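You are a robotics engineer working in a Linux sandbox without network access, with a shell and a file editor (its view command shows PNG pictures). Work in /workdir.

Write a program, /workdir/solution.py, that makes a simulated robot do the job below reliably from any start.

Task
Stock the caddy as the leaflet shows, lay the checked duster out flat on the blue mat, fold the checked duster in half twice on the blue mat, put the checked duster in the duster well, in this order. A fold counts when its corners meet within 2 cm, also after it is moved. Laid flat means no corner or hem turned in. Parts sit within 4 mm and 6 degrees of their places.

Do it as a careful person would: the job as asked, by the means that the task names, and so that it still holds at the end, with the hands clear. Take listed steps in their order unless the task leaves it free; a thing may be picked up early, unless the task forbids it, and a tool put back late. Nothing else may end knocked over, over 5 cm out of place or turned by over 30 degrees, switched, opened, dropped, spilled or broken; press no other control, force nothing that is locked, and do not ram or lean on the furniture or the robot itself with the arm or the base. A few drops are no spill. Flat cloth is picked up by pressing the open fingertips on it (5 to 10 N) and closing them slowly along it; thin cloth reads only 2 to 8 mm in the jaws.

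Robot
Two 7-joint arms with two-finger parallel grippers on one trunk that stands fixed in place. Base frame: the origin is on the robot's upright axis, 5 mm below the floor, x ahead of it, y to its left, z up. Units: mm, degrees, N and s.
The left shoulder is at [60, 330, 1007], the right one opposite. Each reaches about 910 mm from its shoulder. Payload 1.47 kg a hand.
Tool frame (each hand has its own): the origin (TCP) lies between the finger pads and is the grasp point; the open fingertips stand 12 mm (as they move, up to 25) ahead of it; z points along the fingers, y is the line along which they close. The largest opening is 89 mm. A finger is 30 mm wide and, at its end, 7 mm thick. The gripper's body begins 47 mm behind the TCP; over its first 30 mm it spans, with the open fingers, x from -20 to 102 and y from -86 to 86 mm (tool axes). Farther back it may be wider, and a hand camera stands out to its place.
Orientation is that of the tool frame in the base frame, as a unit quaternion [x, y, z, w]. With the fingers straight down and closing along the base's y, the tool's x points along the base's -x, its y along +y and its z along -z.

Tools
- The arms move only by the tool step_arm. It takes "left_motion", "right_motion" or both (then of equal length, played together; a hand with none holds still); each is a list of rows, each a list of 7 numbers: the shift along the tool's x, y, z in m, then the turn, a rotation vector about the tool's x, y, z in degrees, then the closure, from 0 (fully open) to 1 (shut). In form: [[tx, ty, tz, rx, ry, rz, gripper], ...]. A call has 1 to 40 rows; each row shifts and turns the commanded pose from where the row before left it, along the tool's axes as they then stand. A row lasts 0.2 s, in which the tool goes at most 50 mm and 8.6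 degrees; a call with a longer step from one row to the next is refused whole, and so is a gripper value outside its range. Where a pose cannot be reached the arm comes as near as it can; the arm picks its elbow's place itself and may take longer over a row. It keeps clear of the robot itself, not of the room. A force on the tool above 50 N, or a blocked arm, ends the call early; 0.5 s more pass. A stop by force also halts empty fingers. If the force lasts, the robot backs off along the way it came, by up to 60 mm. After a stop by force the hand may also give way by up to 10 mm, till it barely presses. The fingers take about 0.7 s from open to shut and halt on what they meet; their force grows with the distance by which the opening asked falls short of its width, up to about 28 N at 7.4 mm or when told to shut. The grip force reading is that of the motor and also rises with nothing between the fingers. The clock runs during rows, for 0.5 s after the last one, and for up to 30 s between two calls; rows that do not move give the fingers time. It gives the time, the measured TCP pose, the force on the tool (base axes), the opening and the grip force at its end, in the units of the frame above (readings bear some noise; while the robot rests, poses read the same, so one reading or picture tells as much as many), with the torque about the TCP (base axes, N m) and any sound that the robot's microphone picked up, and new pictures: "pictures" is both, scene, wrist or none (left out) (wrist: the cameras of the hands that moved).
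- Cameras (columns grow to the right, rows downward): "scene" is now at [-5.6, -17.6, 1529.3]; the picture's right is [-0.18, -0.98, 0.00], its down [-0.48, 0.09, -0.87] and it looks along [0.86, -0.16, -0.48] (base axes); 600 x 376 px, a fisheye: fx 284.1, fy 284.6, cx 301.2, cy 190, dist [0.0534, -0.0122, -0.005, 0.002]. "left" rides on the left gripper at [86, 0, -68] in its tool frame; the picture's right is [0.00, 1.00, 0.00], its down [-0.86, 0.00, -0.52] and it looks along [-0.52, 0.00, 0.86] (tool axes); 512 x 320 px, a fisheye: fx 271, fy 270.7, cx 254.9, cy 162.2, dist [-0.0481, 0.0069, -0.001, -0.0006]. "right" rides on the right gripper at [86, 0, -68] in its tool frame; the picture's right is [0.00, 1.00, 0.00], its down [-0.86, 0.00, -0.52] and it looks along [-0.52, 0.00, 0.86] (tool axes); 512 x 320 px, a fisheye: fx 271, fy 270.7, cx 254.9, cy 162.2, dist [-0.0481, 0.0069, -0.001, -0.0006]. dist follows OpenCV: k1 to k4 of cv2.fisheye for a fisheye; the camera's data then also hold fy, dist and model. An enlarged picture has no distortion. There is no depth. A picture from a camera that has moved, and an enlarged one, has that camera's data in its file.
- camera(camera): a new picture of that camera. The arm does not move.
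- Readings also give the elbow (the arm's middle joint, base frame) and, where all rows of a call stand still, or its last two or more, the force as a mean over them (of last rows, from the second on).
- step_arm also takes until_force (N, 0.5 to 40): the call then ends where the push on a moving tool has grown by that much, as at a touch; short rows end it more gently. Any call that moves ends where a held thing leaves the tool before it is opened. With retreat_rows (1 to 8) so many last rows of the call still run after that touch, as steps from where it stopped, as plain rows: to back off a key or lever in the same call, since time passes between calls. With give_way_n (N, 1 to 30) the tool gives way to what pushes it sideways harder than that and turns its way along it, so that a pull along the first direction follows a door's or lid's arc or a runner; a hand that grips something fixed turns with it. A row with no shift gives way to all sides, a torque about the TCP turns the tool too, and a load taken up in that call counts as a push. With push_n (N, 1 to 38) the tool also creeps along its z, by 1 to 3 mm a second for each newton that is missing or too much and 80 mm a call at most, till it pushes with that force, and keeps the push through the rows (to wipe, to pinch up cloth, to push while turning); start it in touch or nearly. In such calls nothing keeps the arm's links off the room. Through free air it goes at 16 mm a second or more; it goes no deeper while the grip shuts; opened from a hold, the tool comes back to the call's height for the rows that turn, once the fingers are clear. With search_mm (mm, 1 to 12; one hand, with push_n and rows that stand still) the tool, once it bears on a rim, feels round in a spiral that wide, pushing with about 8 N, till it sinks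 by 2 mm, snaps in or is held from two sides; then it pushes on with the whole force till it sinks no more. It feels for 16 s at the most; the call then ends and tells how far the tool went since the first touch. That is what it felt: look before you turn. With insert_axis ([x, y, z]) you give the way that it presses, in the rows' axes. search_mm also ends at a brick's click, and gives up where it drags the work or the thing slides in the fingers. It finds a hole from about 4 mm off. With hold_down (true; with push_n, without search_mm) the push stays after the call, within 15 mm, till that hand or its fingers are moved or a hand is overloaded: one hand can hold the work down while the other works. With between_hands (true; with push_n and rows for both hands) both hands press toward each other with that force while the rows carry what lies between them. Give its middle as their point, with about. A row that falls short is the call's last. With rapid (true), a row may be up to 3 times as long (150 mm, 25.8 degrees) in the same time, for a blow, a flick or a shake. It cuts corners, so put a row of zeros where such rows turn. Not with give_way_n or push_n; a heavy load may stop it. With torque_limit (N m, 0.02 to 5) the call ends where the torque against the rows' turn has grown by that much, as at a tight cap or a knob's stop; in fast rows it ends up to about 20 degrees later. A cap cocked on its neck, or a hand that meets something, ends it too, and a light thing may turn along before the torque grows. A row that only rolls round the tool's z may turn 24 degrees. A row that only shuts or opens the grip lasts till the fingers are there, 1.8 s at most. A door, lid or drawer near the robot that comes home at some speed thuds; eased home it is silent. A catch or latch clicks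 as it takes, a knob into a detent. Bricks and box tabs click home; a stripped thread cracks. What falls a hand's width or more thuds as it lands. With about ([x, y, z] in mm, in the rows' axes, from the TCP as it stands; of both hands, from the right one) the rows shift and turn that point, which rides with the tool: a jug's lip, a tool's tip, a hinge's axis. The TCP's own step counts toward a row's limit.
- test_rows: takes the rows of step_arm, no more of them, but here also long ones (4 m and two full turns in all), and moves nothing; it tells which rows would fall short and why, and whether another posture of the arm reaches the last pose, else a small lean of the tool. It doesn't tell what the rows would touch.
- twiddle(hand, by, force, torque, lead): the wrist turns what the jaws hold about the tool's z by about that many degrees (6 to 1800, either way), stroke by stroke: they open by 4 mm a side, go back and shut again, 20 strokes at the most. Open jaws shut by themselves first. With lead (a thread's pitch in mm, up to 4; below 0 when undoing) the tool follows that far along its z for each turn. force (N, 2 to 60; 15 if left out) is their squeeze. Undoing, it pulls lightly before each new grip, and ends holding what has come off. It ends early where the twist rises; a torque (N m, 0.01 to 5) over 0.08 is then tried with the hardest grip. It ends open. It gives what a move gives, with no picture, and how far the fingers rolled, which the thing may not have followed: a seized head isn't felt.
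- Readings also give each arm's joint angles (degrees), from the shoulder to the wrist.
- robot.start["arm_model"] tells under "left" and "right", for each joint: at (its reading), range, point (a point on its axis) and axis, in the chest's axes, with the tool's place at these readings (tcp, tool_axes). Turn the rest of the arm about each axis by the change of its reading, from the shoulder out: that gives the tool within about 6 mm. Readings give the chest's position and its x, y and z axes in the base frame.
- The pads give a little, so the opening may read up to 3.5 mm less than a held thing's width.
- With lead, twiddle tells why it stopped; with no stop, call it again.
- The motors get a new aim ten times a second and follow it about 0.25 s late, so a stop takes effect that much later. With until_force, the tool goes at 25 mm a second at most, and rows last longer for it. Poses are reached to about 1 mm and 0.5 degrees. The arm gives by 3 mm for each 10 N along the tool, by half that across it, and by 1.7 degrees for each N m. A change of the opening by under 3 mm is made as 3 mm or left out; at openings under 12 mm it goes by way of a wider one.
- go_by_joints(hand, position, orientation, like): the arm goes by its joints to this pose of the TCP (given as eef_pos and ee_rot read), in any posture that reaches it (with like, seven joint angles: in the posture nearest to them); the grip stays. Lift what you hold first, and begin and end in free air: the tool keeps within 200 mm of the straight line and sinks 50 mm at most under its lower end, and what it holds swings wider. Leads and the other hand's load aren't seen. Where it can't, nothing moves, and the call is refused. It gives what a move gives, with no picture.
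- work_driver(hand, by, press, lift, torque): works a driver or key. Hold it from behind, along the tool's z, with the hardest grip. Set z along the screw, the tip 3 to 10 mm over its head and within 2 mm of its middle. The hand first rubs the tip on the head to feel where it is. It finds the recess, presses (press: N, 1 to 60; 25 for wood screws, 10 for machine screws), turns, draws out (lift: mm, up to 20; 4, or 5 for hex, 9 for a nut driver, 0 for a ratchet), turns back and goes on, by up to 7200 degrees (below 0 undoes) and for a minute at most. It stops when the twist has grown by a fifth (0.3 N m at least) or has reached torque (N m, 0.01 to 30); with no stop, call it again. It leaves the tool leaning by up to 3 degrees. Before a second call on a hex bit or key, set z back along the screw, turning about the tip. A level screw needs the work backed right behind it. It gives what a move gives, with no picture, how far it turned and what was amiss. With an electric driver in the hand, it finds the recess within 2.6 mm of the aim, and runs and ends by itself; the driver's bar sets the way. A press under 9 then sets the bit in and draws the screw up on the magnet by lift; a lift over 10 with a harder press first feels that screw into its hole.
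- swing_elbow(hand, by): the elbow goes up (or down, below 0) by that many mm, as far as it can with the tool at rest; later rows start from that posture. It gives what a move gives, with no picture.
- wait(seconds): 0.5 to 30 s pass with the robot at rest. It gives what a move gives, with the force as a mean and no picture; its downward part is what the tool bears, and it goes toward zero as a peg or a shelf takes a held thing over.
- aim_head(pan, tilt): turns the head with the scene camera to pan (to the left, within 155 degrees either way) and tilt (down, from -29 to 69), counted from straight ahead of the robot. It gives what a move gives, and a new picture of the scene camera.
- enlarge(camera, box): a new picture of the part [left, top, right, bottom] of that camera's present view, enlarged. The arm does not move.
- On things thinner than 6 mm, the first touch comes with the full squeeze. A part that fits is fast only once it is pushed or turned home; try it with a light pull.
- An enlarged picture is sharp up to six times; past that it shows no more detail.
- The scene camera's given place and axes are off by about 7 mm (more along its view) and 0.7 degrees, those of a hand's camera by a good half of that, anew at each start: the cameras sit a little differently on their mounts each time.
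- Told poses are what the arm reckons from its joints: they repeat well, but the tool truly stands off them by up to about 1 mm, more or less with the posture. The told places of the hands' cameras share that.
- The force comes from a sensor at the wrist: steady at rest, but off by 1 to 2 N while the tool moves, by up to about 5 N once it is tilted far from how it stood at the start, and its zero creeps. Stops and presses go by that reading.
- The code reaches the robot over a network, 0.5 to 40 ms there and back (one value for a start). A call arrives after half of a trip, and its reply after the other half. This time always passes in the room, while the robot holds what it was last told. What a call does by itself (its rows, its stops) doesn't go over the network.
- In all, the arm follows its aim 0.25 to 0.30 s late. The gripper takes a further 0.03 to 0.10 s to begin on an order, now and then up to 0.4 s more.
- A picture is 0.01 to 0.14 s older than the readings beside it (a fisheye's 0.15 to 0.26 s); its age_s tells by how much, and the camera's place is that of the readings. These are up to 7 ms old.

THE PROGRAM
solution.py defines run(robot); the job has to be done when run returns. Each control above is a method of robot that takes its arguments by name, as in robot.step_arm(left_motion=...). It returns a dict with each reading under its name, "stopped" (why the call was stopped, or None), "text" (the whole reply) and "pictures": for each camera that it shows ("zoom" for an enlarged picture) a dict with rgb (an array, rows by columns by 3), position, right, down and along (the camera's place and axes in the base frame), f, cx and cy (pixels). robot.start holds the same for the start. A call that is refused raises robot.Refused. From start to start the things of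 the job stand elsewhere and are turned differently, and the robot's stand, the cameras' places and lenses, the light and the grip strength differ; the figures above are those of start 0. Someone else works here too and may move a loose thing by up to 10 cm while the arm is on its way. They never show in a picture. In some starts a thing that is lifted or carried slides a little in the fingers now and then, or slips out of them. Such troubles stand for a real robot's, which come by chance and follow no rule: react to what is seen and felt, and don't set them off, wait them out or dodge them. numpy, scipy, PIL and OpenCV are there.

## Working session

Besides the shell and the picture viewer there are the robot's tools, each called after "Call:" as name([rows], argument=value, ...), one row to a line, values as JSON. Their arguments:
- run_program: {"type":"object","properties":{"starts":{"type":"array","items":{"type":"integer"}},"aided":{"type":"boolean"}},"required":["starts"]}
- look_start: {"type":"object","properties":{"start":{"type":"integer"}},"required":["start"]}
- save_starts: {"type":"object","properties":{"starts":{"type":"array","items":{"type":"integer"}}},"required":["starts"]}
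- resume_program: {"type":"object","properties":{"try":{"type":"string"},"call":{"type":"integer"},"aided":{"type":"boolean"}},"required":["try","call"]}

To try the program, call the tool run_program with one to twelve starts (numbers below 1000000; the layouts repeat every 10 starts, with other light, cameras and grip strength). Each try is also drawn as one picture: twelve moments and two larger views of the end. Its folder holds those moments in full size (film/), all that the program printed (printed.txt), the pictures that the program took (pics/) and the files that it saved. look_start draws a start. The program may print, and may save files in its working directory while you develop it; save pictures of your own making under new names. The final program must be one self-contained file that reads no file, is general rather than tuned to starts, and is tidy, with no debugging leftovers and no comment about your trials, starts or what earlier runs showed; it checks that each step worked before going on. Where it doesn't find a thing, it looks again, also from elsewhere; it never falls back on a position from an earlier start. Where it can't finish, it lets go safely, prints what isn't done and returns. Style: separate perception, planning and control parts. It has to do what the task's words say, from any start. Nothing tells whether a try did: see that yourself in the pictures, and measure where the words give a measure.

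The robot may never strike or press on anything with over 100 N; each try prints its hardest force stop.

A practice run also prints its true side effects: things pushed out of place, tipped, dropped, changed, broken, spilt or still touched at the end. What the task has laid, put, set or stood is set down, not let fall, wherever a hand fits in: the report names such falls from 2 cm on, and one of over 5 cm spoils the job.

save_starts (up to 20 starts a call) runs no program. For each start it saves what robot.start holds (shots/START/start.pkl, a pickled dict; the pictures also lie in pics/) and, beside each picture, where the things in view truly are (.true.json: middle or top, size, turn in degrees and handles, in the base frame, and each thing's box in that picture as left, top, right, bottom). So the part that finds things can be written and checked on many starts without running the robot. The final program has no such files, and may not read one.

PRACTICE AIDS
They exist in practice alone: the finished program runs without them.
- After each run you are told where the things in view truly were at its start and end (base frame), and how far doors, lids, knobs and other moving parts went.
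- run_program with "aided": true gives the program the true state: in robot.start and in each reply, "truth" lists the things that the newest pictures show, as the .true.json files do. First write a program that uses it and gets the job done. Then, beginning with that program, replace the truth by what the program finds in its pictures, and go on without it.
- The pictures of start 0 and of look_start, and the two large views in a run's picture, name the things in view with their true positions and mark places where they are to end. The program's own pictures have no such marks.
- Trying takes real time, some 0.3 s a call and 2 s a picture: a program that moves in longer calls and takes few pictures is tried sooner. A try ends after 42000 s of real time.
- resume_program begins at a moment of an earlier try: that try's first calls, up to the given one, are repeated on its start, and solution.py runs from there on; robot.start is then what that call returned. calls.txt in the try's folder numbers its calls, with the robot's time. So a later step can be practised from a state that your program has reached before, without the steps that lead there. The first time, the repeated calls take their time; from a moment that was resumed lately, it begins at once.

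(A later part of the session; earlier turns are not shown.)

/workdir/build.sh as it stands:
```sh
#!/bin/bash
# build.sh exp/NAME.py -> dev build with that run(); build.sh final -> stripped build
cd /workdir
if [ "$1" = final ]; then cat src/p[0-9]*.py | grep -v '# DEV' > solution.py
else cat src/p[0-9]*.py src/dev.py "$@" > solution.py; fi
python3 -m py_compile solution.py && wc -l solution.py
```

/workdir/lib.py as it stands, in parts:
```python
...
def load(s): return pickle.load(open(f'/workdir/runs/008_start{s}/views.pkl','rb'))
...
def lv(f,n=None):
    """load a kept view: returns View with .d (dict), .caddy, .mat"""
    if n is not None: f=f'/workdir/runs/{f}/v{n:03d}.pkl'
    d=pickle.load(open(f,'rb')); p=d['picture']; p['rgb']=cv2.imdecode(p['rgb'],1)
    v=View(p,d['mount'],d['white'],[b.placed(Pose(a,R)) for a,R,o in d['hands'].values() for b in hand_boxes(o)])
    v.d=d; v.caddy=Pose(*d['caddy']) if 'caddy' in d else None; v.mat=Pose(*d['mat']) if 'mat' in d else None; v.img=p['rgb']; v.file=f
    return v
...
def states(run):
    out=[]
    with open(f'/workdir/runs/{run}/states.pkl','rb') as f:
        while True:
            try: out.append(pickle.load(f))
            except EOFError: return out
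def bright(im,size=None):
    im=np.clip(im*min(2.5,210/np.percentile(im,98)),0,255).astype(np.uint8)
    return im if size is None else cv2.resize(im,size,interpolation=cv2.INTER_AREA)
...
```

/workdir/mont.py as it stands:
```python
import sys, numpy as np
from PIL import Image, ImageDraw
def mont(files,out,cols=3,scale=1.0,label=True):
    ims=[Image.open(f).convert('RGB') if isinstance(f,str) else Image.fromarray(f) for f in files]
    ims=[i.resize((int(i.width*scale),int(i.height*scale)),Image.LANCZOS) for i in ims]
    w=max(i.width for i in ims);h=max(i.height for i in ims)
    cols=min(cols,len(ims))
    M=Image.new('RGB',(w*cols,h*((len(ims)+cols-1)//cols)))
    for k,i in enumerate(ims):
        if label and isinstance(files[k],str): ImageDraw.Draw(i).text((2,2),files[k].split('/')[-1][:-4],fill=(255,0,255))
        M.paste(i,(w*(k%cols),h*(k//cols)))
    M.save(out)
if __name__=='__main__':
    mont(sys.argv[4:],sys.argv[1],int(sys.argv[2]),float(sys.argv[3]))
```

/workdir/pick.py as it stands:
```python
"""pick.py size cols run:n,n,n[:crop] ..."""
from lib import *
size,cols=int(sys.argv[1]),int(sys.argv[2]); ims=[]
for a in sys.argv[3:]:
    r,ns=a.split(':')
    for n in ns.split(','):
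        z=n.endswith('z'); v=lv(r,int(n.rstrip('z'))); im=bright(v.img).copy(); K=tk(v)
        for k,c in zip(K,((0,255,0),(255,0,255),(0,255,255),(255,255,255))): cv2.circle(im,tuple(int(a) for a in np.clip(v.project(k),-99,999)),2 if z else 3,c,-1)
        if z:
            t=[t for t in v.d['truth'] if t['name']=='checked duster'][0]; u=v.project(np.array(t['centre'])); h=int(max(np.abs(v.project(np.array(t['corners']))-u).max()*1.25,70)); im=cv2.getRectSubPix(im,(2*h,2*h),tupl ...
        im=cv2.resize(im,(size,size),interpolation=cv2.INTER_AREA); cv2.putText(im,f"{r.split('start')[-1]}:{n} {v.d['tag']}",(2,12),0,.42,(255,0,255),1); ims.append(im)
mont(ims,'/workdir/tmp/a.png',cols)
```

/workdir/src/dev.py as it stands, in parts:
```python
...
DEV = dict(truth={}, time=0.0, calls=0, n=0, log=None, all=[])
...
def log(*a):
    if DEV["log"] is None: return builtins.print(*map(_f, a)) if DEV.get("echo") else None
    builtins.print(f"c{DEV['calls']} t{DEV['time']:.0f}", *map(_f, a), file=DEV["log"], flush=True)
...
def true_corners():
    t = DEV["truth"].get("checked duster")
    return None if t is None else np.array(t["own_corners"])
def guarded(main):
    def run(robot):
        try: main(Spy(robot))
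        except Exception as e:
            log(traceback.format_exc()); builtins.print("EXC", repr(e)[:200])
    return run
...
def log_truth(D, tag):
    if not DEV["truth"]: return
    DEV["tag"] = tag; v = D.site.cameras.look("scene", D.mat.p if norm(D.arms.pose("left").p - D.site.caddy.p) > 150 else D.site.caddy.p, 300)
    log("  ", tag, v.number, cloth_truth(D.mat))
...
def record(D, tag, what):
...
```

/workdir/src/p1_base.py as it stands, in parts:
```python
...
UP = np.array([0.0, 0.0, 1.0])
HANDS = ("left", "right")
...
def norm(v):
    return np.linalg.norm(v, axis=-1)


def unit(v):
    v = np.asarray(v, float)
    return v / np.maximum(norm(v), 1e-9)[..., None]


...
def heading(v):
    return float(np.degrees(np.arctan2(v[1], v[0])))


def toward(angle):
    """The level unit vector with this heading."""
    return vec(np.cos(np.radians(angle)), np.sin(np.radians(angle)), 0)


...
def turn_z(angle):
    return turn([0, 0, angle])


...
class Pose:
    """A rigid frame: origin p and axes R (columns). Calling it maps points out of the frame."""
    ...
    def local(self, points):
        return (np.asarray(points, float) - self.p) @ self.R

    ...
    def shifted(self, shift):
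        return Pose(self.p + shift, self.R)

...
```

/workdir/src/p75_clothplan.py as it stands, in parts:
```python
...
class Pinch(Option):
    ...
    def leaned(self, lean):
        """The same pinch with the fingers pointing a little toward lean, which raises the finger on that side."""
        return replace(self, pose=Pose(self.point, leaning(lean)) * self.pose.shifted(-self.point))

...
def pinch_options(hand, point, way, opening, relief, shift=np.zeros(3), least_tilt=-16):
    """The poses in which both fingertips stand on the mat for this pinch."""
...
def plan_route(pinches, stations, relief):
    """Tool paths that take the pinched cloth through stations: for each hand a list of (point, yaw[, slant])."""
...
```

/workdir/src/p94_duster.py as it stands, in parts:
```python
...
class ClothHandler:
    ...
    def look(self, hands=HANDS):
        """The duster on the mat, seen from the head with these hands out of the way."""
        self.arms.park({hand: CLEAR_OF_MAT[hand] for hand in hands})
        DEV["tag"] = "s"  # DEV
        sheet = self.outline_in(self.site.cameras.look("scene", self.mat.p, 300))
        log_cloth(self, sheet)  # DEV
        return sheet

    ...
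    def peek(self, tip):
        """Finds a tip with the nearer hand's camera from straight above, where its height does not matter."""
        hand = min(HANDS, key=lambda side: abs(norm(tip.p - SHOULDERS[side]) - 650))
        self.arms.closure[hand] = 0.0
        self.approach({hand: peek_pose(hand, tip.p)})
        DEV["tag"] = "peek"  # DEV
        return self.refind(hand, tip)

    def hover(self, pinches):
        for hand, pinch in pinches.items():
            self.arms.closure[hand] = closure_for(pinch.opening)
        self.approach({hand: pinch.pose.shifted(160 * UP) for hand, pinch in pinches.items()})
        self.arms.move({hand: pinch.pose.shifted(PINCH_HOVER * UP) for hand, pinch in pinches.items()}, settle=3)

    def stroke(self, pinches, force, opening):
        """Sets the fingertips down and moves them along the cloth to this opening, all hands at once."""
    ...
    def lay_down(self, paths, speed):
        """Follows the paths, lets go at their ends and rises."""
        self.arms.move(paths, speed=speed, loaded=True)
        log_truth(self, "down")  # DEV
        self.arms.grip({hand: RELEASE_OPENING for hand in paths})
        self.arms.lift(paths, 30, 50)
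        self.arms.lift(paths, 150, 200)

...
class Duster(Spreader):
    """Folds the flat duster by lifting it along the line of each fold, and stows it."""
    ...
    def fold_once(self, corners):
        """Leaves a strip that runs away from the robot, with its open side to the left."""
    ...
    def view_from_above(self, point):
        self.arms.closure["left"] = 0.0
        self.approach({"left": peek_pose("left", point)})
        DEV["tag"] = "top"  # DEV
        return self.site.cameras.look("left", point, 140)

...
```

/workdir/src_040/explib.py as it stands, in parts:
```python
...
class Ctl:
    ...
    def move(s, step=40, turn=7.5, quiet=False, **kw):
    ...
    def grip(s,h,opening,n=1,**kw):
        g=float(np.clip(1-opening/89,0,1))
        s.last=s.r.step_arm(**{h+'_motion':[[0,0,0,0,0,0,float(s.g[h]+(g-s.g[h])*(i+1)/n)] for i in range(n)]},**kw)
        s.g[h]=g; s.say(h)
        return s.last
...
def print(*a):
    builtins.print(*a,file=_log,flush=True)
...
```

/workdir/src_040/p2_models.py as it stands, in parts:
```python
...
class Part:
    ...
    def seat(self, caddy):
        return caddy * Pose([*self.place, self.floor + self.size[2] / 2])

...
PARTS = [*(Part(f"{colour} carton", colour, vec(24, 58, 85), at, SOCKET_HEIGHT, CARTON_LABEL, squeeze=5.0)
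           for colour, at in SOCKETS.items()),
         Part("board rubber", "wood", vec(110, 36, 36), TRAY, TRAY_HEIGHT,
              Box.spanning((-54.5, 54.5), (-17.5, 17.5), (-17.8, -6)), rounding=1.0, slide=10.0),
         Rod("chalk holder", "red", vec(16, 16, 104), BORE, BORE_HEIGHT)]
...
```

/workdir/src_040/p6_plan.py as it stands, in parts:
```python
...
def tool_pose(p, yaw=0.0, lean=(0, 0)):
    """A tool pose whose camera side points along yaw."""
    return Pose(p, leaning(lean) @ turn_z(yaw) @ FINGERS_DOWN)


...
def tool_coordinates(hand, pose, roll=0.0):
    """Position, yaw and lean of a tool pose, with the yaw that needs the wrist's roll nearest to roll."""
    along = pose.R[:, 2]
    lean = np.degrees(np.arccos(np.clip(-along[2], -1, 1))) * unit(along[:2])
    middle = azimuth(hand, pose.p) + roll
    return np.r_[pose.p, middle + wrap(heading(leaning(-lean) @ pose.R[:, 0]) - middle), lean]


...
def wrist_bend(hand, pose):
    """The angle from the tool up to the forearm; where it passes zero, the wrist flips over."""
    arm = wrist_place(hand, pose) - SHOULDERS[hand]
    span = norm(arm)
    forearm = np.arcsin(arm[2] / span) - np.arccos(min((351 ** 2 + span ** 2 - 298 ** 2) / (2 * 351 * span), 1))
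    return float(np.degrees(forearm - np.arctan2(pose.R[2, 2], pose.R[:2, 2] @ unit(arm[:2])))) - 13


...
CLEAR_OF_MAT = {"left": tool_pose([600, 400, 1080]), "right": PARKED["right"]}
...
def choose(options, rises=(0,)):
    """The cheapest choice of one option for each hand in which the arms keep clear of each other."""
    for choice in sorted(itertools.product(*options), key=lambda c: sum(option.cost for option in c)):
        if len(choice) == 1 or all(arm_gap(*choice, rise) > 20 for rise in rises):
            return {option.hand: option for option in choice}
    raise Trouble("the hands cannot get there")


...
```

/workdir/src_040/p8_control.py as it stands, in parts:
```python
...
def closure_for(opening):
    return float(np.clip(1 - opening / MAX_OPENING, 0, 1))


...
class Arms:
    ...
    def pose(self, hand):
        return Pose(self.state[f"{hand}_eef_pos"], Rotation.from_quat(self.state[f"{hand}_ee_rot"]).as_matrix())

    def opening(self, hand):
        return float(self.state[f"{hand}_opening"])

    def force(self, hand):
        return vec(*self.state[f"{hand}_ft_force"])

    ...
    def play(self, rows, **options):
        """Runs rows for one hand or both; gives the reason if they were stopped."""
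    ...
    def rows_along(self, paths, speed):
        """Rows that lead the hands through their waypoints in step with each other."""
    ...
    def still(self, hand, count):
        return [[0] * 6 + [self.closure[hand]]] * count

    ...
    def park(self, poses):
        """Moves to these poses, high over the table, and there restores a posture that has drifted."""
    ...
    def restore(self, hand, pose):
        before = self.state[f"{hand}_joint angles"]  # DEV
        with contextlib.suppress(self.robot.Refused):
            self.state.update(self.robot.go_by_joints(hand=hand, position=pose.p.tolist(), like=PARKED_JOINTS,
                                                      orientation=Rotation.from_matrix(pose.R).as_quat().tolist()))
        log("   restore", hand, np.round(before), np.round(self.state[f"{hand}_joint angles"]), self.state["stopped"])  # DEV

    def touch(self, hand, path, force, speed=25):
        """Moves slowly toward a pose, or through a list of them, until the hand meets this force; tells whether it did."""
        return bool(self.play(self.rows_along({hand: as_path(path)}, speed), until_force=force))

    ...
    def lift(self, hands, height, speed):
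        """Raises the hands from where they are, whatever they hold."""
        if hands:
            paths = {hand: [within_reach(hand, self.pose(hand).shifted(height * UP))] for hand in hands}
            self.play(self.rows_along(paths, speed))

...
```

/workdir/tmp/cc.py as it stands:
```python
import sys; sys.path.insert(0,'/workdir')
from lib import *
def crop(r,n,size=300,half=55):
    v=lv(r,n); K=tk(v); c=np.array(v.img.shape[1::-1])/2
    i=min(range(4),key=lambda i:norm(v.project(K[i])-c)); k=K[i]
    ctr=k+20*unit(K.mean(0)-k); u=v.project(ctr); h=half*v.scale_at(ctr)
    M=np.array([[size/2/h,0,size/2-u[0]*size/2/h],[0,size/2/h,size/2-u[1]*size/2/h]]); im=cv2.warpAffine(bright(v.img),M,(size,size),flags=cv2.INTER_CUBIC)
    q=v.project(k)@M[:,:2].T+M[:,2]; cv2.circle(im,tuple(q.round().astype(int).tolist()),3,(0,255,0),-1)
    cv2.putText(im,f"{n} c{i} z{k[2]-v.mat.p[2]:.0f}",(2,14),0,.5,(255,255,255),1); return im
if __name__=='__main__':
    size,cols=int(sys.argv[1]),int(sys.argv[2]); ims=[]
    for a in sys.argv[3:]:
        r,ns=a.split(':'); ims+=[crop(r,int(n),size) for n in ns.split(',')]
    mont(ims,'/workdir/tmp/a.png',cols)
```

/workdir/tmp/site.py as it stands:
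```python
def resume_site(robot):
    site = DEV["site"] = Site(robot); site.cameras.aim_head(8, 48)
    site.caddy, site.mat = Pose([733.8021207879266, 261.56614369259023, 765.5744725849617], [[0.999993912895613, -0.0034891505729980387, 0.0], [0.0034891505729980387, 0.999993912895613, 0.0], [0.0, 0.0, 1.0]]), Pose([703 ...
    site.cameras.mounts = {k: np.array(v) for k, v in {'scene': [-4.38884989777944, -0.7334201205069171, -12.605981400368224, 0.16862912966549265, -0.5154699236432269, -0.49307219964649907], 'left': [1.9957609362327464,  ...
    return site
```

```bash
cd /workdir && cat runs/056_start54/log.txt | cut -c1-150
```

```text
c5 t438 LOOK 1 share 1.05 [294 292 298 289] rag 5 | [[-180,178,3],[-154,-92,3],[121,-83,6],[109,203,-1]] open 0.97 top 6
c5 t438 foot 190.00 115 215.00
c7 t439 LOOK 2 share 1.05 [295 293 298 289] rag 5 | [[-180,178,3],[-154,-92,3],[121,-83,6],[109,203,-1]] open 0.97 top 6
c15 t452    pair [[[107. 202.] 1.00] [[122. -76.] 1.00]] -0.48 0.02
c15 t452    pair [[[107. 202.] 1.00] [[-176.  176.] 1.00]] -0.56 0.17
c15 t452    pair [[[-163.  -90.] 1.00] [[122. -76.] 1.00]] -0.72 0.16
c15 t452    pair [[[-176.  176.] 1.00] [[-163.  -90.] 1.00]] -0.79 -0.04
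c22 t466 gather 7 [[left [ 88.4 198.4] [-41.  21. -18.] 33 0.00]] [[-0.8  0.6  7.4]]
c30 t479 gather 8 [[left [ 86.8 194.3] [-41.  21. -18.] 37 1.70]] [[0.9 1.1 7.3]]
c35 t487 gather 9 [[right [105.5 -61.3] [49. 13. 15.] 33 1.70]] [[ 1.8 -1.7  6.8]]
c36 t487    held 10 [[-173,182,3],[-150,-89,3],[111,-55,11],[99,197,1]] open 0.95 top 17
c36 t487 tips [[ 94.8 186.6  11. ] [113.3 -52.1  11.8]]
c38 t494 width 250.87 [ 0.4  1.7 -0.1] [1.70 1.70]
c39 t494    taut 11 [[-83,181,51],[-78,-91,67],[-72,-79,310],[-70,184,302]] open 0.12 top 324
c39 t494 tips [[-71.9 173.7 311.2] [-71.  -77.1 309.4]]
c43 t501    down 14 [[-168,216,3],[-165,-62,3],[106,-43,10],[110,197,-2]] open 0.94 top 21
c48 t510 LOOK 15 share 1.03 [291 280 297 296] rag 6 | [[-168,216,3],[-165,-62,3],[109,-56,9],[116,202,-2]] open 0.96 top 9
c50 t514 blunt 18.20
c54 t522 laid 18 [[-168,216,3],[-165,-62,3],[109,-56,9],[116,202,-2]] open 0.96 top 9
c58 t531    pressed 19 [[-168,216,3],[-165,-62,3],[113,-59,-2],[116,202,-2]] open 0.96 top 9
c58 t531 tips 16.00 [118.6 -47.2   3.2]
c61 t536    released 20 [[-168,216,3],[-165,-62,3],[112,-59,3],[116,202,-2]] open 0.96 top 9
c64 t542    pressed 21 [[-168,216,3],[-165,-62,3],[115,-61,-2],[116,202,-2]] open 0.96 top 9
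c64 t542 tips 16.00 [123.5 -50.6   3.1]
c67 t547    released 22 [[-168,216,3],[-165,-62,3],[112,-61,3],[116,202,-2]] open 0.96 top 9
c70 t554    pressed 23 [[-168,216,3],[-165,-62,3],[115,-61,2],[116,202,-2]] open 0.96 top 9
c70 t554 tips 16.00 [111.6 -39.9   3.1]
c73 t559    released 24 [[-168,216,3],[-165,-62,3],[112,-62,3],[116,202,-2]] open 0.96 top 9
c75 t562 blunt 10.53
c79 t569 pressed 27 [[-168,216,3],[-165,-62,3],[113,-63,3],[116,202,-2]] open 0.96 top 9
c82 t575 blunt 4.78
c83 t579    off left [832.7  60.4 779.6  55.8  21.8 -23.9] 11.03 1.00 1.02 [12.00 72.80 10.00 42.80 12.00 38.40 61.50] []
c85 t584    off left [832.7  17.1 779.6 -56.2  34.9  -3.7] 7.57 1.27 2.21 [21.80 75.40 4.40 42.40 -25.20 29.60 -16.90] []
c86 t584 laid 30 [[-169,215,3],[-162,-61,3],[115,-63,2],[113,217,-2]] open 0.95 top 7
c88 t588    off left [815.8  50.2 799.7 -47.   19.1 -20.5] 3.17 0.56 4.97 [7.90 70.20 22.40 46.70 -8.00 40.60 -30.80] []
c90 t591    pressed 31 [[-169,215,3],[-162,-61,3],[115,-63,2],[111,217,-2]] open 0.95 top 8
c90 t591 tips 28.00 [121.8 208.2   4.4]
c93 t596    released 32 [[-169,215,3],[-162,-61,3],[115,-63,2],[111,218,-2]] open 0.95 top 7
c96 t602    pressed 33 [[-169,215,3],[-162,-61,3],[115,-63,2],[114,217,-2]] open 0.95 top 7
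c96 t602 tips 28.00 [121.7 208.7   3.9]
c99 t608    released 34 [[-169,215,3],[-162,-61,3],[115,-63,2],[112,218,-2]] open 0.95 top 7
c102 t614    pressed 35 [[-169,215,3],[-162,-61,3],[115,-63,2],[118,217,-2]] open 0.95 top 5
c102 t614 tips 24.00 [110.4 197.1   3.5]
c105 t619    released 36 [[-169,215,3],[-162,-61,3],[115,-63,2],[115,218,-2]] open 0.95 top 5
c107 t621 blunt 2.24
c108 t625    off left [830.2  73.7 779.6  56.1  20.2 -22.8] 9.20 0.94 1.24 [12.80 72.70 5.80 41.40 16.10 42.40 59.80] []
c110 t630    off left [830.2  30.4 779.6 -56.3  33.3  -2.4] 6.28 1.27 4.58 [22.20 73.40 1.40 45.10 -20.60 30.20 -19.50] []
c111 t630 pressed 39 [[-175,213,3],[-153,-59,3],[124,-48,2],[109,235,-2]] open 0.97 top 5
```

```bash
cd /workdir && python3 tmp/cc.py 300 4 056_start54:13,16,17,18,12,25,26,27
```

```text
(no output)
```

View /workdir/tmp/a.png

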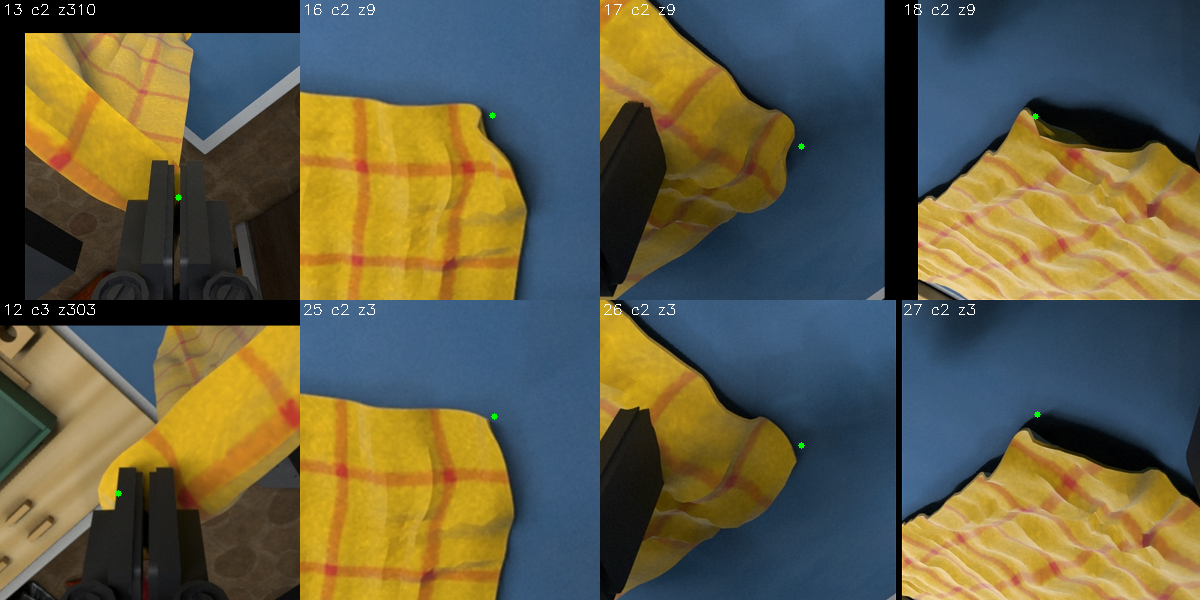

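```bash
cd /workdir
cat > exp/g3.py <<'E'
def main(robot):
    site = resume_site(robot); site.parts = {p: p.seat(site.caddy) for p in PARTS}; D = Duster(site); A = D.arms
    DEV.update(op1=44, shift1=2)
    sheet = D.look(); cs = [D.peek(c) for c in sheet.corners]
    D.fold_once(cs)
run = guarded(main)
E
./build.sh tmp/site.py exp/g3.py
```

```text
2401 solution.py
```

Call:
resume_program(try="040_start54", call=200, aided=true)

```text
start 54: the program ran to its end; ended at 489 s after 31 calls; force stops 0; side effects: none; picture: runs/057_start54/film.png
truly, at the start (base frame, mm): chalk carton middle [520.0, 564.0, 801.0], turned 79.0 degrees; chalk carton middle [561.0, 451.0, 801.0], turned -90.0 degrees; chalk carton middle [553.0, 174.0, 801.0], turned 165.0 degrees; chalk carton middle [562.0, 275.0, 801.0], turned -90.0 degrees; board rubber middle [626.0, 75.0, 776.0], turned 177.0 degrees; chalk holder middle [716.0, 105.0, 810.0], turned -90.0 degrees; checked duster middle [763.0, -196.0, 764.0], its own corners [[747.0, -144.0, 748.0], [671.0, -176.0, 763.0], [808.0, -312.0, 748.0], [799.0, -149.0, 753.0]], 29% lying open; blue mat top [705.0, -169.0, 747.0], turned -90.0 degrees; duster well top [735.0, 260.0, 763.0], turned -90.0 degrees; caddy kit board middle [687.0, 331.0, 765.0], turned -90.0 degrees; blackboard caddy middle [735.0, 331.0, 776.0], turned -90.0 degrees
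truly, at the end (base frame, mm): chalk carton middle [758.0, 475.0, 806.0], turned 90.0 degrees; chalk carton middle [653.0, 475.0, 806.0], turned -90.0 degrees; chalk carton middle [810.0, 475.0, 806.0], turned -90.0 degrees; chalk carton middle [705.0, 475.0, 806.0], turned -90.0 degrees; board rubber middle [780.0, 398.0, 781.0], turned -90.0 degrees; chalk holder middle [666.0, 397.0, 817.0], turned -77.0 degrees; checked duster middle [677.0, -82.0, 749.0], its own corners [[533.0, -23.0, 748.0], [811.0, -26.0, 748.0], [820.0, -16.0, 757.0], [530.0, -15.0, 750.0]], 53% lying open; blue mat top [705.0, -169.0, 747.0], turned -90.0 degrees; duster well top [735.0, 261.0, 763.0], turned -90.0 degrees; caddy kit board middle [687.0, 331.0, 765.0], turned -90.0 degrees; blackboard caddy middle [735.0, 332.0, 776.0], turned -90.0 degrees
```

```bash
cd /workdir; cat runs/057_start54/log.txt | cut -c1-150; tail -2 runs/057_start54/calls.txt | cut -c1-100; cat mksite.py
```

```text
c5 t438 LOOK 1 share 1.05 [294 293 298 289] rag 5 | [[-180,178,3],[-154,-92,3],[121,-83,6],[109,203,-1]] open 0.97 top 6
c5 t438 foot 190.00 115 215.00
c7 t439 LOOK 2 share 1.05 [294 293 298 289] rag 5 | [[-180,178,3],[-154,-92,3],[121,-83,6],[109,203,-1]] open 0.97 top 6
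c22 t471 gather 6 [[left [-32.1 185.1] [-87.   0.   0.] 44 2.30] [right [-18.9 -78.4] [-87.   0.   0.] 44 2.30]] [[-2.2 -0.5  8.7] [-1.7 -0.6 10.2]]
c23 t471    pinched 7 [[-159,183,2],[-134,-93,3],[107,-87,5],[96,202,-1]] open 0.88 top 20
c26 t481    down 8 [[-170,145,-2],[108,141,-2],[117,151,7],[-173,153,0]] open 0.49 top 25
c31 t489 LOOK 9 share 0.54 [298 144 298 149] rag 4 | [[-170,145,-2],[108,141,-2],[117,151,7],[-173,153,0]] open 0.53 top 11
c31 t489 RESULT F1 16.00
230 488.7 s step_arm
231 488.7 s enlarge
import sys,glob,pickle,numpy as np
m={};w={}
for f in sorted(glob.glob(f'/workdir/runs/{sys.argv[1]}/v*.pkl')):
    d=pickle.load(open(f,'rb')); m[d['name']]=np.array(d['mount']).tolist(); w[d['name']]=np.array(d['white']).tolist()
    if 'mounts' in d: m={k:np.array(v).tolist() for k,v in d['mounts'].items()}
open('/workdir/tmp/site.py','w').write(f'''def resume_site(robot):
    site = DEV["site"] = Site(robot); site.cameras.aim_head(8, 48)
    site.caddy, site.mat = Pose{tuple(a.tolist() for a in d['caddy'])}, Pose{tuple(a.tolist() for a in d['mat'])}
    site.cameras.mounts = {{k: np.array(v) for k, v in {m}.items()}}; site.cameras.whites = {{k: np.array(v) for k, v in {w}.items()}}
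    return site
''')
```

```bash
cd /workdir && cat > exp/z.py <<'E'
def zfold(D, strip, depth=26, lean=4, force=6, inset=(8, 8), y=None):
    A, M = D.arms, D.mat; c = [k.p for k in strip.corners]
    way = unit(c[1] + c[2] - c[0] - c[3]); line = np.cross(UP, way); op = depth + 9
    ends = {"left": c[3] - inset[0] * line + depth * way, "right": c[0] + inset[1] * line + depth * way}
    options = [pinch_options(h, p, way, op, D.relief, op / 2 * way, least_tilt=-24) for h, p in ends.items()]
    for p in itertools.chain(*options): p.cost += p.tilt ** 2 / 20
    P = {h: p.leaned(lean * way) for h, p in choose(options).items()}
    D.hover(P); D.stroke(P, force, 0); record(D, "pinched", P)
    mid = (ends["left"] + ends["right"]) / 2; m = M.local(mid); y = m[1] if y is None else y; spin = M.yaw - heading(way)
    def route(points, spin=spin):
        return plan_route(P, {h: [(M(q) + turn_z(spin) @ (p.point - mid), p.yaw + spin, (p.tilt, 0)) for q in points] for h, p in P.items()}, D.relief)
    A.move(route([(m[0] + 20, m[1], 120), (m[0] + 60, y, 290), (-245, y, 290), (-245, y, 200), (-120, y, 110), (0, y, 85), (85, y, 85), (-15, y, 125)]), speed=110, loaded=True, settle=3)
    log_truth(D, "half"); DEV["tag"] = "free"; K = true_corners(); free = K[np.argsort(K[:, 2])[:2]]; D.site.cameras.look("left", free.mean(0), 90)
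    t = M.local(free.mean(0)) + [depth - 3, 3 - inset[0] - norm(ends["left"] - mid), 0]
    D.lay_down(route([(t[0] + 60, t[1], 70), (t[0] + 20, t[1], 25), (t[0], t[1], 8)]), 80)
    square = D.look(); record(D, "F2", square); D.view_from_above(square.middle); return square
E
cat > exp/g4.py <<'E'
def main(robot):
    site = resume_site(robot); site.parts = {p: p.seat(site.caddy) for p in PARTS}; D = Duster(site); A = D.arms
    zfold(D, D.look())
run = guarded(main)
E
./build.sh tmp/site.py exp/z.py exp/g4.py
```

```text
2415 solution.py
```

Call:
resume_program(try="057_start54", call=231, aided=true)

```text
start 54: the program ran to its end; ended at 539 s after 29 calls; force stops 0; side effects: none; picture: runs/058_start54/film.png
truly, at the start (base frame, mm): chalk carton middle [520.0, 564.0, 801.0], turned 79.0 degrees; chalk carton middle [561.0, 451.0, 801.0], turned -90.0 degrees; chalk carton middle [553.0, 174.0, 801.0], turned 165.0 degrees; chalk carton middle [562.0, 275.0, 801.0], turned -90.0 degrees; board rubber middle [626.0, 75.0, 776.0], turned 177.0 degrees; chalk holder middle [716.0, 105.0, 810.0], turned -90.0 degrees; checked duster middle [763.0, -196.0, 764.0], its own corners [[747.0, -144.0, 748.0], [671.0, -176.0, 763.0], [808.0, -312.0, 748.0], [799.0, -149.0, 753.0]], 29% lying open; blue mat top [705.0, -169.0, 747.0], turned -90.0 degrees; duster well top [735.0, 260.0, 763.0], turned -90.0 degrees; caddy kit board middle [687.0, 331.0, 765.0], turned -90.0 degrees; blackboard caddy middle [735.0, 331.0, 776.0], turned -90.0 degrees
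truly, at the end (base frame, mm): chalk carton middle [758.0, 475.0, 806.0], turned 90.0 degrees; chalk carton middle [653.0, 475.0, 806.0], turned -90.0 degrees; chalk carton middle [810.0, 475.0, 806.0], turned -90.0 degrees; chalk carton middle [705.0, 475.0, 806.0], turned -90.0 degrees; board rubber middle [780.0, 398.0, 781.0], turned -90.0 degrees; chalk holder middle [666.0, 397.0, 817.0], turned -77.0 degrees; checked duster middle [612.0, -140.0, 753.0], its own corners [[618.0, -112.0, 749.0], [521.0, -180.0, 753.0], [576.0, 9.0, 748.0], [563.0, -92.0, 751.0]], 34% lying open; blue mat top [705.0, -169.0, 747.0], turned -90.0 degrees; duster well top [735.0, 261.0, 763.0], turned -90.0 degrees; caddy kit board middle [687.0, 331.0, 765.0], turned -90.0 degrees
```

```bash
cd /workdir; cat runs/058_start54/log.txt | cut -c1-190; python3 pick.py 300 4 058_start54:3z,4z,5,6z,7z,8z
```

```text
c5 t491 LOOK 1 share 0.54 [299 144 298 148] rag 4 | [[-170,145,-2],[108,141,-2],[117,151,7],[-173,153,0]] open 0.53 top 11
c5 t491 foot 190.00 115 215.00
c7 t492 LOOK 2 share 0.54 [299 144 298 148] rag 4 | [[-170,145,-2],[108,141,-2],[117,151,7],[-173,153,0]] open 0.53 top 11
c14 t508 gather 2 [[left [-150.6  150.4] [ 90.   4. -16.] 35 2.30] [right [-146.5   18.1] [-89.   4.   4.] 35 2.30]] [[-1.3 -0.8  5.8] [-0.2 -1.2  7.3]]
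c15 t508    pinched 3 [[-169,145,-2],[103,144,-2],[111,155,6],[-151,147,9]] open 0.47 top 22
c18 t522    half 4 [[-32,99,22],[-173,-16,4],[-140,176,-2],[-17,149,127]] open 0.4 top 137
c21 t526    down 6 [[-85,55,-1],[-182,-13,3],[-127,177,-2],[-135,73,8]] open 0.33 top 25
c26 t535    restore right [-56.  17.  35.  76. -10.  90. -22.] [-28.  15.  -0.  76.   0.  89. -29.] None
c27 t535 LOOK 7 share 0.38 [183 213  99 252] rag 16 | [[-85,56,-1],[-183,-12,3],[-127,177,-2],[-140,76,1]] open 0.34 top 25
c27 t535 RESULT F2 197.00
```

View /workdir/tmp/a.png

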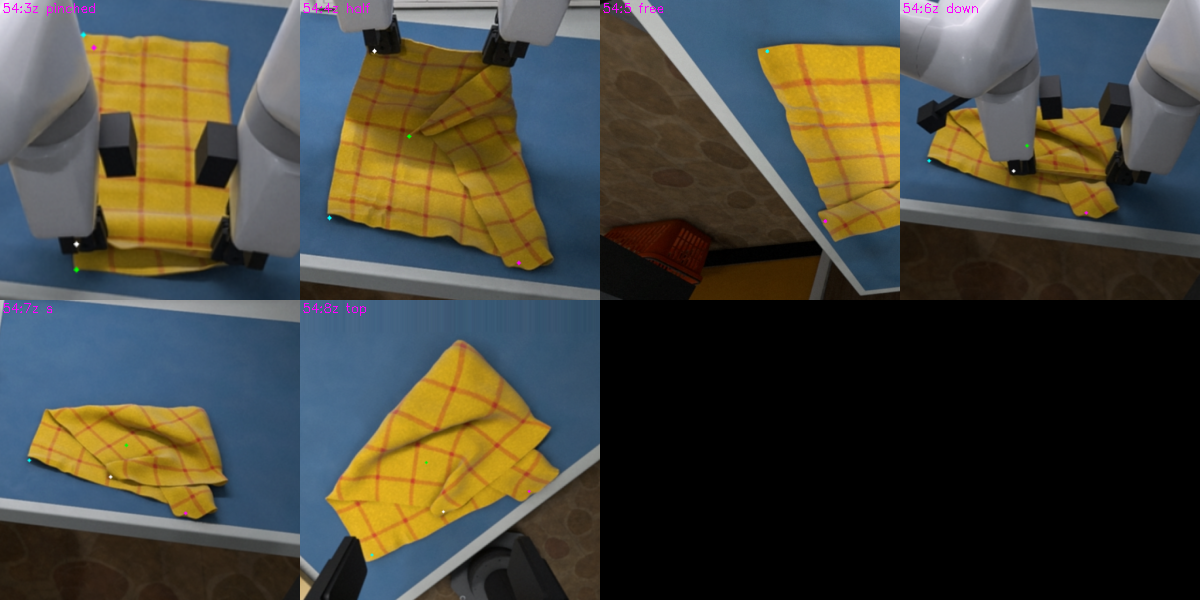

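```bash
cd /workdir && sed -i 's/p.cost += p.tilt \*\* 2 \/ 20/p.cost += p.tilt ** 2 * (p.hand == "left")/; s/inset=(8, 8)/inset=(20, 8)/' exp/z.py && ./build.sh tmp/site.py exp/z.py exp/g4.py
```

```text
2415 solution.py
```

Call:
resume_program(try="057_start54", call=231, aided=true)

```text
start 54: the program ran to its end; ended at 538 s after 29 calls; force stops 0; side effects: none; picture: runs/059_start54/film.png
truly, at the start (base frame, mm): chalk carton middle [520.0, 564.0, 801.0], turned 79.0 degrees; chalk carton middle [561.0, 451.0, 801.0], turned -90.0 degrees; chalk carton middle [553.0, 174.0, 801.0], turned 165.0 degrees; chalk carton middle [562.0, 275.0, 801.0], turned -90.0 degrees; board rubber middle [626.0, 75.0, 776.0], turned 177.0 degrees; chalk holder middle [716.0, 105.0, 810.0], turned -90.0 degrees; checked duster middle [763.0, -196.0, 764.0], its own corners [[747.0, -144.0, 748.0], [671.0, -176.0, 763.0], [808.0, -312.0, 748.0], [799.0, -149.0, 753.0]], 29% lying open; blue mat top [705.0, -169.0, 747.0], turned -90.0 degrees; duster well top [735.0, 260.0, 763.0], turned -90.0 degrees; caddy kit board middle [687.0, 331.0, 765.0], turned -90.0 degrees; blackboard caddy middle [735.0, 331.0, 776.0], turned -90.0 degrees
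truly, at the end (base frame, mm): chalk carton middle [758.0, 475.0, 806.0], turned 90.0 degrees; chalk carton middle [653.0, 475.0, 806.0], turned -90.0 degrees; chalk carton middle [810.0, 475.0, 806.0], turned -90.0 degrees; chalk carton middle [705.0, 475.0, 806.0], turned -90.0 degrees; board rubber middle [780.0, 398.0, 781.0], turned -90.0 degrees; chalk holder middle [666.0, 397.0, 817.0], turned -77.0 degrees; checked duster middle [627.0, -124.0, 754.0], its own corners [[689.0, -149.0, 759.0], [529.0, -167.0, 754.0], [599.0, 30.0, 748.0], [574.0, -80.0, 750.0]], 35% lying open; blue mat top [705.0, -169.0, 747.0], turned -90.0 degrees; duster well top [735.0, 261.0, 763.0], turned -90.0 degrees; caddy kit board middle [687.0, 331.0, 765.0], turned -90.0 degrees; blackboard caddy middle [735.0, 332.0, 776.0], turned -90.0 degrees; blackboard set leaflet middle [1027.0, -139.0, 880.0], turned -80.0 degrees
```

```bash
cd /workdir; tail -n +4 runs/059_start54/log.txt | cut -c1-190; python3 pick.py 300 4 059_start54:3z,4z,6z,8z
```

```text
c14 t509 gather 2 [[left [-150.6  138.4] [91.  4.  0.] 35 2.00] [right [-146.6   18.1] [-89.   3.  24.] 35 2.30]] [[-1.5 -0.4  6.4] [-0.8 -0.4  6.2]]
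c15 t509    pinched 3 [[-167,150,-2],[104,142,-2],[113,153,6],[-151,150,8]] open 0.47 top 25
c18 t521    half 4 [[2,31,13],[-166,-3,4],[-112,197,-2],[-17,151,127]] open 0.38 top 139
c21 t525    down 6 [[-18,18,13],[-175,1,4],[-104,198,-2],[-118,92,9]] open 0.34 top 27
c26 t534    restore right [-52.  17.  30.  76.  -8.  89. -23.] [-29.  15.   0.  76.  -0.  89. -28.] None
c27 t534 LOOK 7 share 0.38 [186 212  98 245] rag 9 | [[-15,19,9],[-175,1,4],[-104,198,-2],[-129,88,0]] open 0.35 top 23
c27 t534 RESULT F2 209.00
```

View /workdir/tmp/a.png

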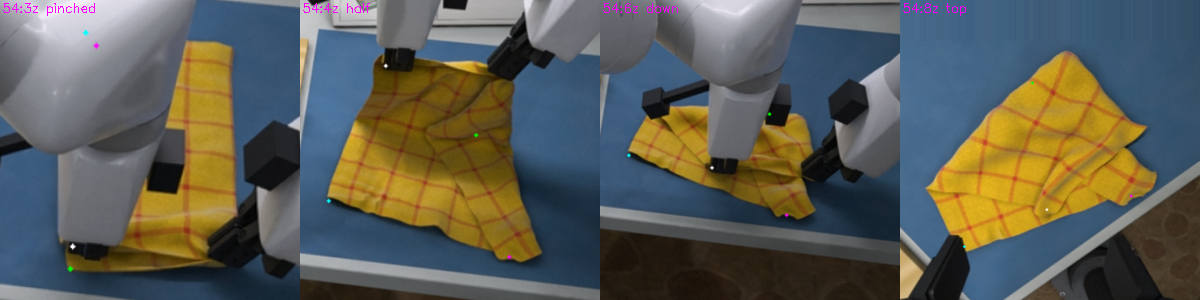

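```bash
cd /workdir; python3 - <<'E'
from lib import *
S=pickle.load(open(glob.glob('shots/*/start.pkl')[0],'rb'))
m=S['arm_model']['left']; print({k:(v if k!='joints' else '') for k,v in m.items()})
for j in m['joints']: print(j)
for x in (460,510):
  for y in (0,60,130):
    print(x,y,[(l,round(wrist_bend('left',tool_pose([x,y,760],90,(l,0))))) for l in (20,30,40,50,60,70)])
E
grep -n "def hand_boxes" -A22 src/p2_models.py; grep -n "HAND_BALLS" -A6 src/p2_models.py; grep -n "def fingertip_lead" -A4 src/p2_models.py
```

```text
{'at': [50.15, -14.06, -23.53, 123.71, -5.94, 69.35, -150.67], 'range': [[-175.0, 175.0], [-116.0, 118.0], [-175.0, 175.0], [-3.0, 181.0], [-175.0, 175.0], [-95.0, 178.0], [-175.0, 175.0]], 'point': [[60.0, 330.0, 0.0], [60.0, 330.0, 0.0], [14.4, 384.7, 284.2], [60.4, 362.2, 295.9], [367.3, 198.7, 247.1], [367.3, 198.7, 247.1], [433.5, 161.5, 150.0]], 'axis': [[0.0, 0.0, -1.0], [0.7678, 0.6407, 0.0], [0.1557, -0.1865, -0.97], [0.4559, 0.8848, -0.097], [-0.8153, 0.4588, 0.3531], [0.4903, 0.8715, -0.0002], [0.0005, -0.0001, 1.0]], 'slides': [False, False, False, False, False, False, False], 'tcp': [433.4, 161.5, 0.2], 'tool_axes': [[-1.0, 0.0006, 0.0005], [0.0006, 1.0, 0.0001], [-0.0005, 0.0001, -1.0]]}
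169:def hand_boxes(opening):
170-    """A hand's shape in its tool frame."""
171-    tip, gap, boxes = fingertip_lead(opening), opening / 2, []
172-    for s in (-1, 1):
173-        boxes += [Box.spanning((-15, 15), (s * gap, s * (gap + 11)), (tip - 38, tip), "finger"),
174-                  Box(Pose([0, s * (gap + 22), tip - 62], turn([35 * s, 0, 0])), vec(26, 16, 52), "finger"),
175-                  Box.spanning((-8, 8), (0, s * (gap + 42)), (tip - 95, tip - 77))]
176-    return boxes + [Box.spanning((-23, 23), (-50, 50), (-90, -45)), Box.spanning((-38, 38), (-48, 48), (-250, -90)),
177-                    Box.spanning((-56, -30), (-18, 18), (-117, -75)), Box.spanning((66, 107), (-18, 18), (-97, -57))]
178-
179-
180-@functools.lru_cache(maxsize=None)
181-def hand_points(opening):
182-    """Points all over a hand's surface in its tool frame, with some room round all but the fingers."""
183-    points = []
184-    for box in hand_boxes(opening):
185-        size, spacing = (box.size, 5) if box.kind == "finger" else (box.size + 10, 10)
186-        grid = np.array(list(itertools.product(*(np.linspace(-1, 1, int(s / spacing) + 2) for s in size))))
187-        points.append(box.pose(grid[np.abs(grid).max(1) == 1] * size / 2))
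188-    return np.vstack(points)
189-
190-
191-# A nearly shut hand as balls (x, y, z, radius) in its tool frame.
192:HAND_BALLS = np.array([(0, 0, 5, 24), (0, -25, -45, 32), (0, 25, -45, 32), (0, 0, -90, 48), (0, 0, -140, 48),
193-                       (0, 0, -195, 48), (0, 0, -247, 52), (-43, 0, -96, 26), (86, 0, -77, 28)], float)
194-ARM_RADIUS = 52.0
164:def fingertip_lead(opening):
165-    """How far the fingertips stand ahead of the TCP."""
166-    return float(np.interp(opening, (0, 25, 45, 70, 89), (25, 24.5, 22.5, 18, 12)))
167-
168-Traceback (most recent call last):
  File "<stdin>", line 4, in <module>
KeyError: 'joints'
```

```bash
cd /workdir && python3 - <<'E'
from lib import *
for x in (455,510):
  for y in (0,60,130):
    print(x,y,[(l,round(wrist_bend('left',tool_pose([x,y,760],90,(l,0))))) for l in (20,30,40,50,60,70)])
for s in states('059_start54')[5:20:2]:
    for h in HANDS:
        P=Pose(s[h+'_eef_pos'],Rotation.from_quat(s[h+'_ee_rot']).as_matrix()); print(h,tool_coordinates(h,P).round(),np.round(s[h+'_joint angles']),round(wrist_bend(h,P)))
E
python3 - <<'E'
from lib import *
v=lv('059_start54',1); im=bright(v.img); cv2.imwrite('tmp/b.png',im[...,::-1])
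E
ls runs/059_start54/film
```

```text
455 0 [(20, 10), (30, -2), (40, -15), (50, -27), (60, -41), (70, -55)]
455 60 [(20, 5), (30, -9), (40, -23), (50, -37), (60, -51), (70, -66)]
455 130 [(20, -1), (30, -17), (40, -33), (50, -49), (60, -63), (70, -76)]
510 0 [(20, 13), (30, 0), (40, -14), (50, -28), (60, -41), (70, -56)]
510 60 [(20, 8), (30, -7), (40, -22), (50, -36), (60, -50), (70, -64)]
510 130 [(20, 2), (30, -14), (40, -30), (50, -46), (60, -60), (70, -72)]
left [550. -29. 845.  91.   4.   0.] [ 26.  32.  13.  95. -12.  51. 135.] 50
right [ 555. -149.  847.  -89.    3.   24.] [-24.  20.  40. 123.  18.  34.  86.] 32
left [534. -30. 773.  91.   4.   0.] [ 28.  37.  11. 100. -14.  41. 138.] 40
right [ 538. -148.  787.  -88.    4.   24.] [-23.  26.  39. 128.  16.  23.  85.] 21
left [551. -32. 774.  91.   4.  -0.] [ 28.  39.  11.  96. -14.  42. 137.] 41
right [ 556. -148.  777.  -88.    4.   24.] [-20.  30.  36. 124.  14.  24.  86.] 22
left [752. -26. 865.  89.  18.  -6.] [ 25.  59.   7.  51. -11.  52. 122.] 51
right [ 761. -147.  865.  -88.    3.   24.] [-5. 57. 26. 56.  1. 62. 96.] 62
left [586. -88. 783.  90.   0.  -0.] [ 32.  52.  10.  70. -10.  58. 134.] 58
right [ 590. -206.  787.  -89.   -0.   24.] [-26.  33.  34. 114.  10.  37.  85.] 36
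left [585. -86. 813.  90.   0.  -0.] [ 32.  50.  10.  70.  -9.  61. 133.] 60
right [ 589. -207.  818.  -89.   -0.   24.] [-26.  29.  35. 114.  12.  41.  85.] 40
left [ 598.  399. 1081.    0.   -0.   -0.] [-12.  14.   6.  81.  -1.  85.  -6.] 85
right [ 541. -590. 1099.    0.    0.    0.] [-52.  17.  30.  76.  -8.  89. -23.] 88
left [578. -69. 865. -38.  16. -12.] [ 19.  31.  21. 101. -20.  30.  13.] 29
right [ 540. -590. 1100.    0.   -0.   -0.] [-29.  15.   0.  76.  -0.  89. -28.] 89
00_489s.png
01_489s.png
02_490s.png
03_490s.png
04_490s.png
05_490s.png
06_519s.png
07_519s.png
08_519s.png
09_519s.png
10_538s.png
11_538s.png
```

```bash
cd /workdir && cat > exp/z.py <<'E'
EDGE = -207
def J(D, tag): log(tag, [np.round(D.arms.state[f"{h}_joint angles"]).astype(int).tolist() for h in HANDS])
def slide(D, hand, point, shift, spin=0, way=None, force=3, opening=80):
    A = D.arms
    p = choose([pinch_options(hand, point, D.left if way is None else way, opening, D.relief)]); D.hover(p); P = p[hand].pose
    A.move({hand: P.shifted(8 * UP)}, speed=90); A.touch(hand, P.shifted(-25 * UP), 2, 12)
    Q = A.pose(hand); rows = A.rows_along({hand: [Pose(point + shift, turn_z(spin)) * Q.shifted(-point)]}, 40)[hand]
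    A.play({hand: A.still(hand, 3) + rows + A.still(hand, 2)}, push_n=force, insert_axis=(-Q.R[2]).tolist()); log("slid", A.force(hand)); A.lift([hand], 30, 60); A.lift([hand], 200, 200)
def level(D, hand, tips, lean=60, toe=10, spin=0):
    s = 1 if hand == "left" else -1; h = D.mat.yaw + spin - s * toe
    return tool_pose(D.mat(tips), h + 90 * s, lean * toward(h)) * Pose([0, 0, -25])
def joints_to(D, hand, pose, like):
    D.arms.state.update(D.arms.robot.go_by_joints(hand=hand, position=pose.p.tolist(), like=like, orientation=Rotation.from_matrix(pose.R).as_quat().tolist()))
def face_grip(D, ys):
    A = D.arms
    for h in HANDS: joints_to(D, h, level(D, h, (-150, ys[h] + (40 if h == "left" else -40), 220)), [40, -10, 0, 130, 0, -50, 90])
    J(D, "bent"); A.closure = {h: closure_for(50) for h in HANDS}
    A.move({h: [level(D, h, (EDGE - 40, ys[h], 90)), level(D, h, (EDGE - 32, ys[h], -6))] for h in HANDS}, speed=120); J(D, "low")
    A.move({h: level(D, h, (EDGE + 5, ys[h], -6)) for h in HANDS}, speed=40, settle=3); J(D, "in")
    DEV["tag"] = "in"; [D.site.cameras.look(h, A.pose(h)([0, 0, 20]), 70) for h in HANDS]
    rows = A.rows_along({h: [level(D, h, (EDGE - 7, ys[h], 1))] for h in HANDS}, 9)
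    for h in HANDS:
        for r, c in zip(rows[h], np.linspace(A.closure[h], 1, len(rows[h]) + 1)[1:]): r[6] = c
        A.closure[h] = 1.0; rows[h] += A.still(h, 2)
    A.play(rows); log("gripped", [A.opening(h) for h in HANDS], [A.force(h) for h in HANDS]); log_truth(D, "gripped")
    DEV["tag"] = "shut"; [D.site.cameras.look(h, A.pose(h)([0, 0, 20]), 70) for h in HANDS]
def zfold(D, strip, over=30):
    A, M = D.arms, D.mat; c = M.local([k.p for k in strip.corners]); near = (c[0] + c[3]) / 2
    slide(D, "right", M(near + [100, 0, 0]), (EDGE - over - near[0]) * D.ahead, -heading(c[1] + c[2] - c[0] - c[3])); A.park(CLEAR_OF_MAT); log_truth(D, "slid")
    ys = {"left": c[3][1] - 20, "right": c[0][1] + 17}; face_grip(D, ys)
    K = true_corners(); held = np.argsort(K[:, 0])[:2]; free = np.argsort(K[:, 0])[2:]; off = M.local(K[held].mean(0)) - [EDGE - 7, 0, 0]; depth = np.hypot(off[0], off[2])
    route = lambda pts, dy=0: {h: [level(D, h, (x, ys[h] + dy, z), l) for x, z, l in pts] for h in HANDS}
    A.move(route([(-190, 120, 70), (-120, 285, 75), (-240, 285, 70), (-240, 200, 70), (-120, 110, 75), (0, 85, 75), (75, 85, 78)]), speed=110, loaded=True); J(D, "far")
    A.move(route([(-35, 120, 70)]), speed=90, loaded=True, settle=3)
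    log_truth(D, "half"); DEV["tag"] = "free"; f = true_corners()[free].mean(0); D.site.cameras.look("left", f, 90)
    t = M.local(f); x = t[0] + depth
    A.move(route([(x + 55, 65, 65), (x + 18, 28, 60), (x, 13, 60)], t[1] - off[1]), speed=70, loaded=True); log_truth(D, "down")
    A.grip({h: 14 for h in HANDS}); A.aims.clear()
    A.move(route([(x - 45, 22, 60), (x - 50, 200, 60)], t[1] - off[1]), speed=70); J(D, "up")
    for h in HANDS: A.restore(h, CLEAR_OF_MAT[h])
    square = D.look(); record(D, "F2", square); D.view_from_above(square.middle); return square
E
./build.sh tmp/site.py exp/z.py exp/g4.py
```

```text
2440 solution.py
```

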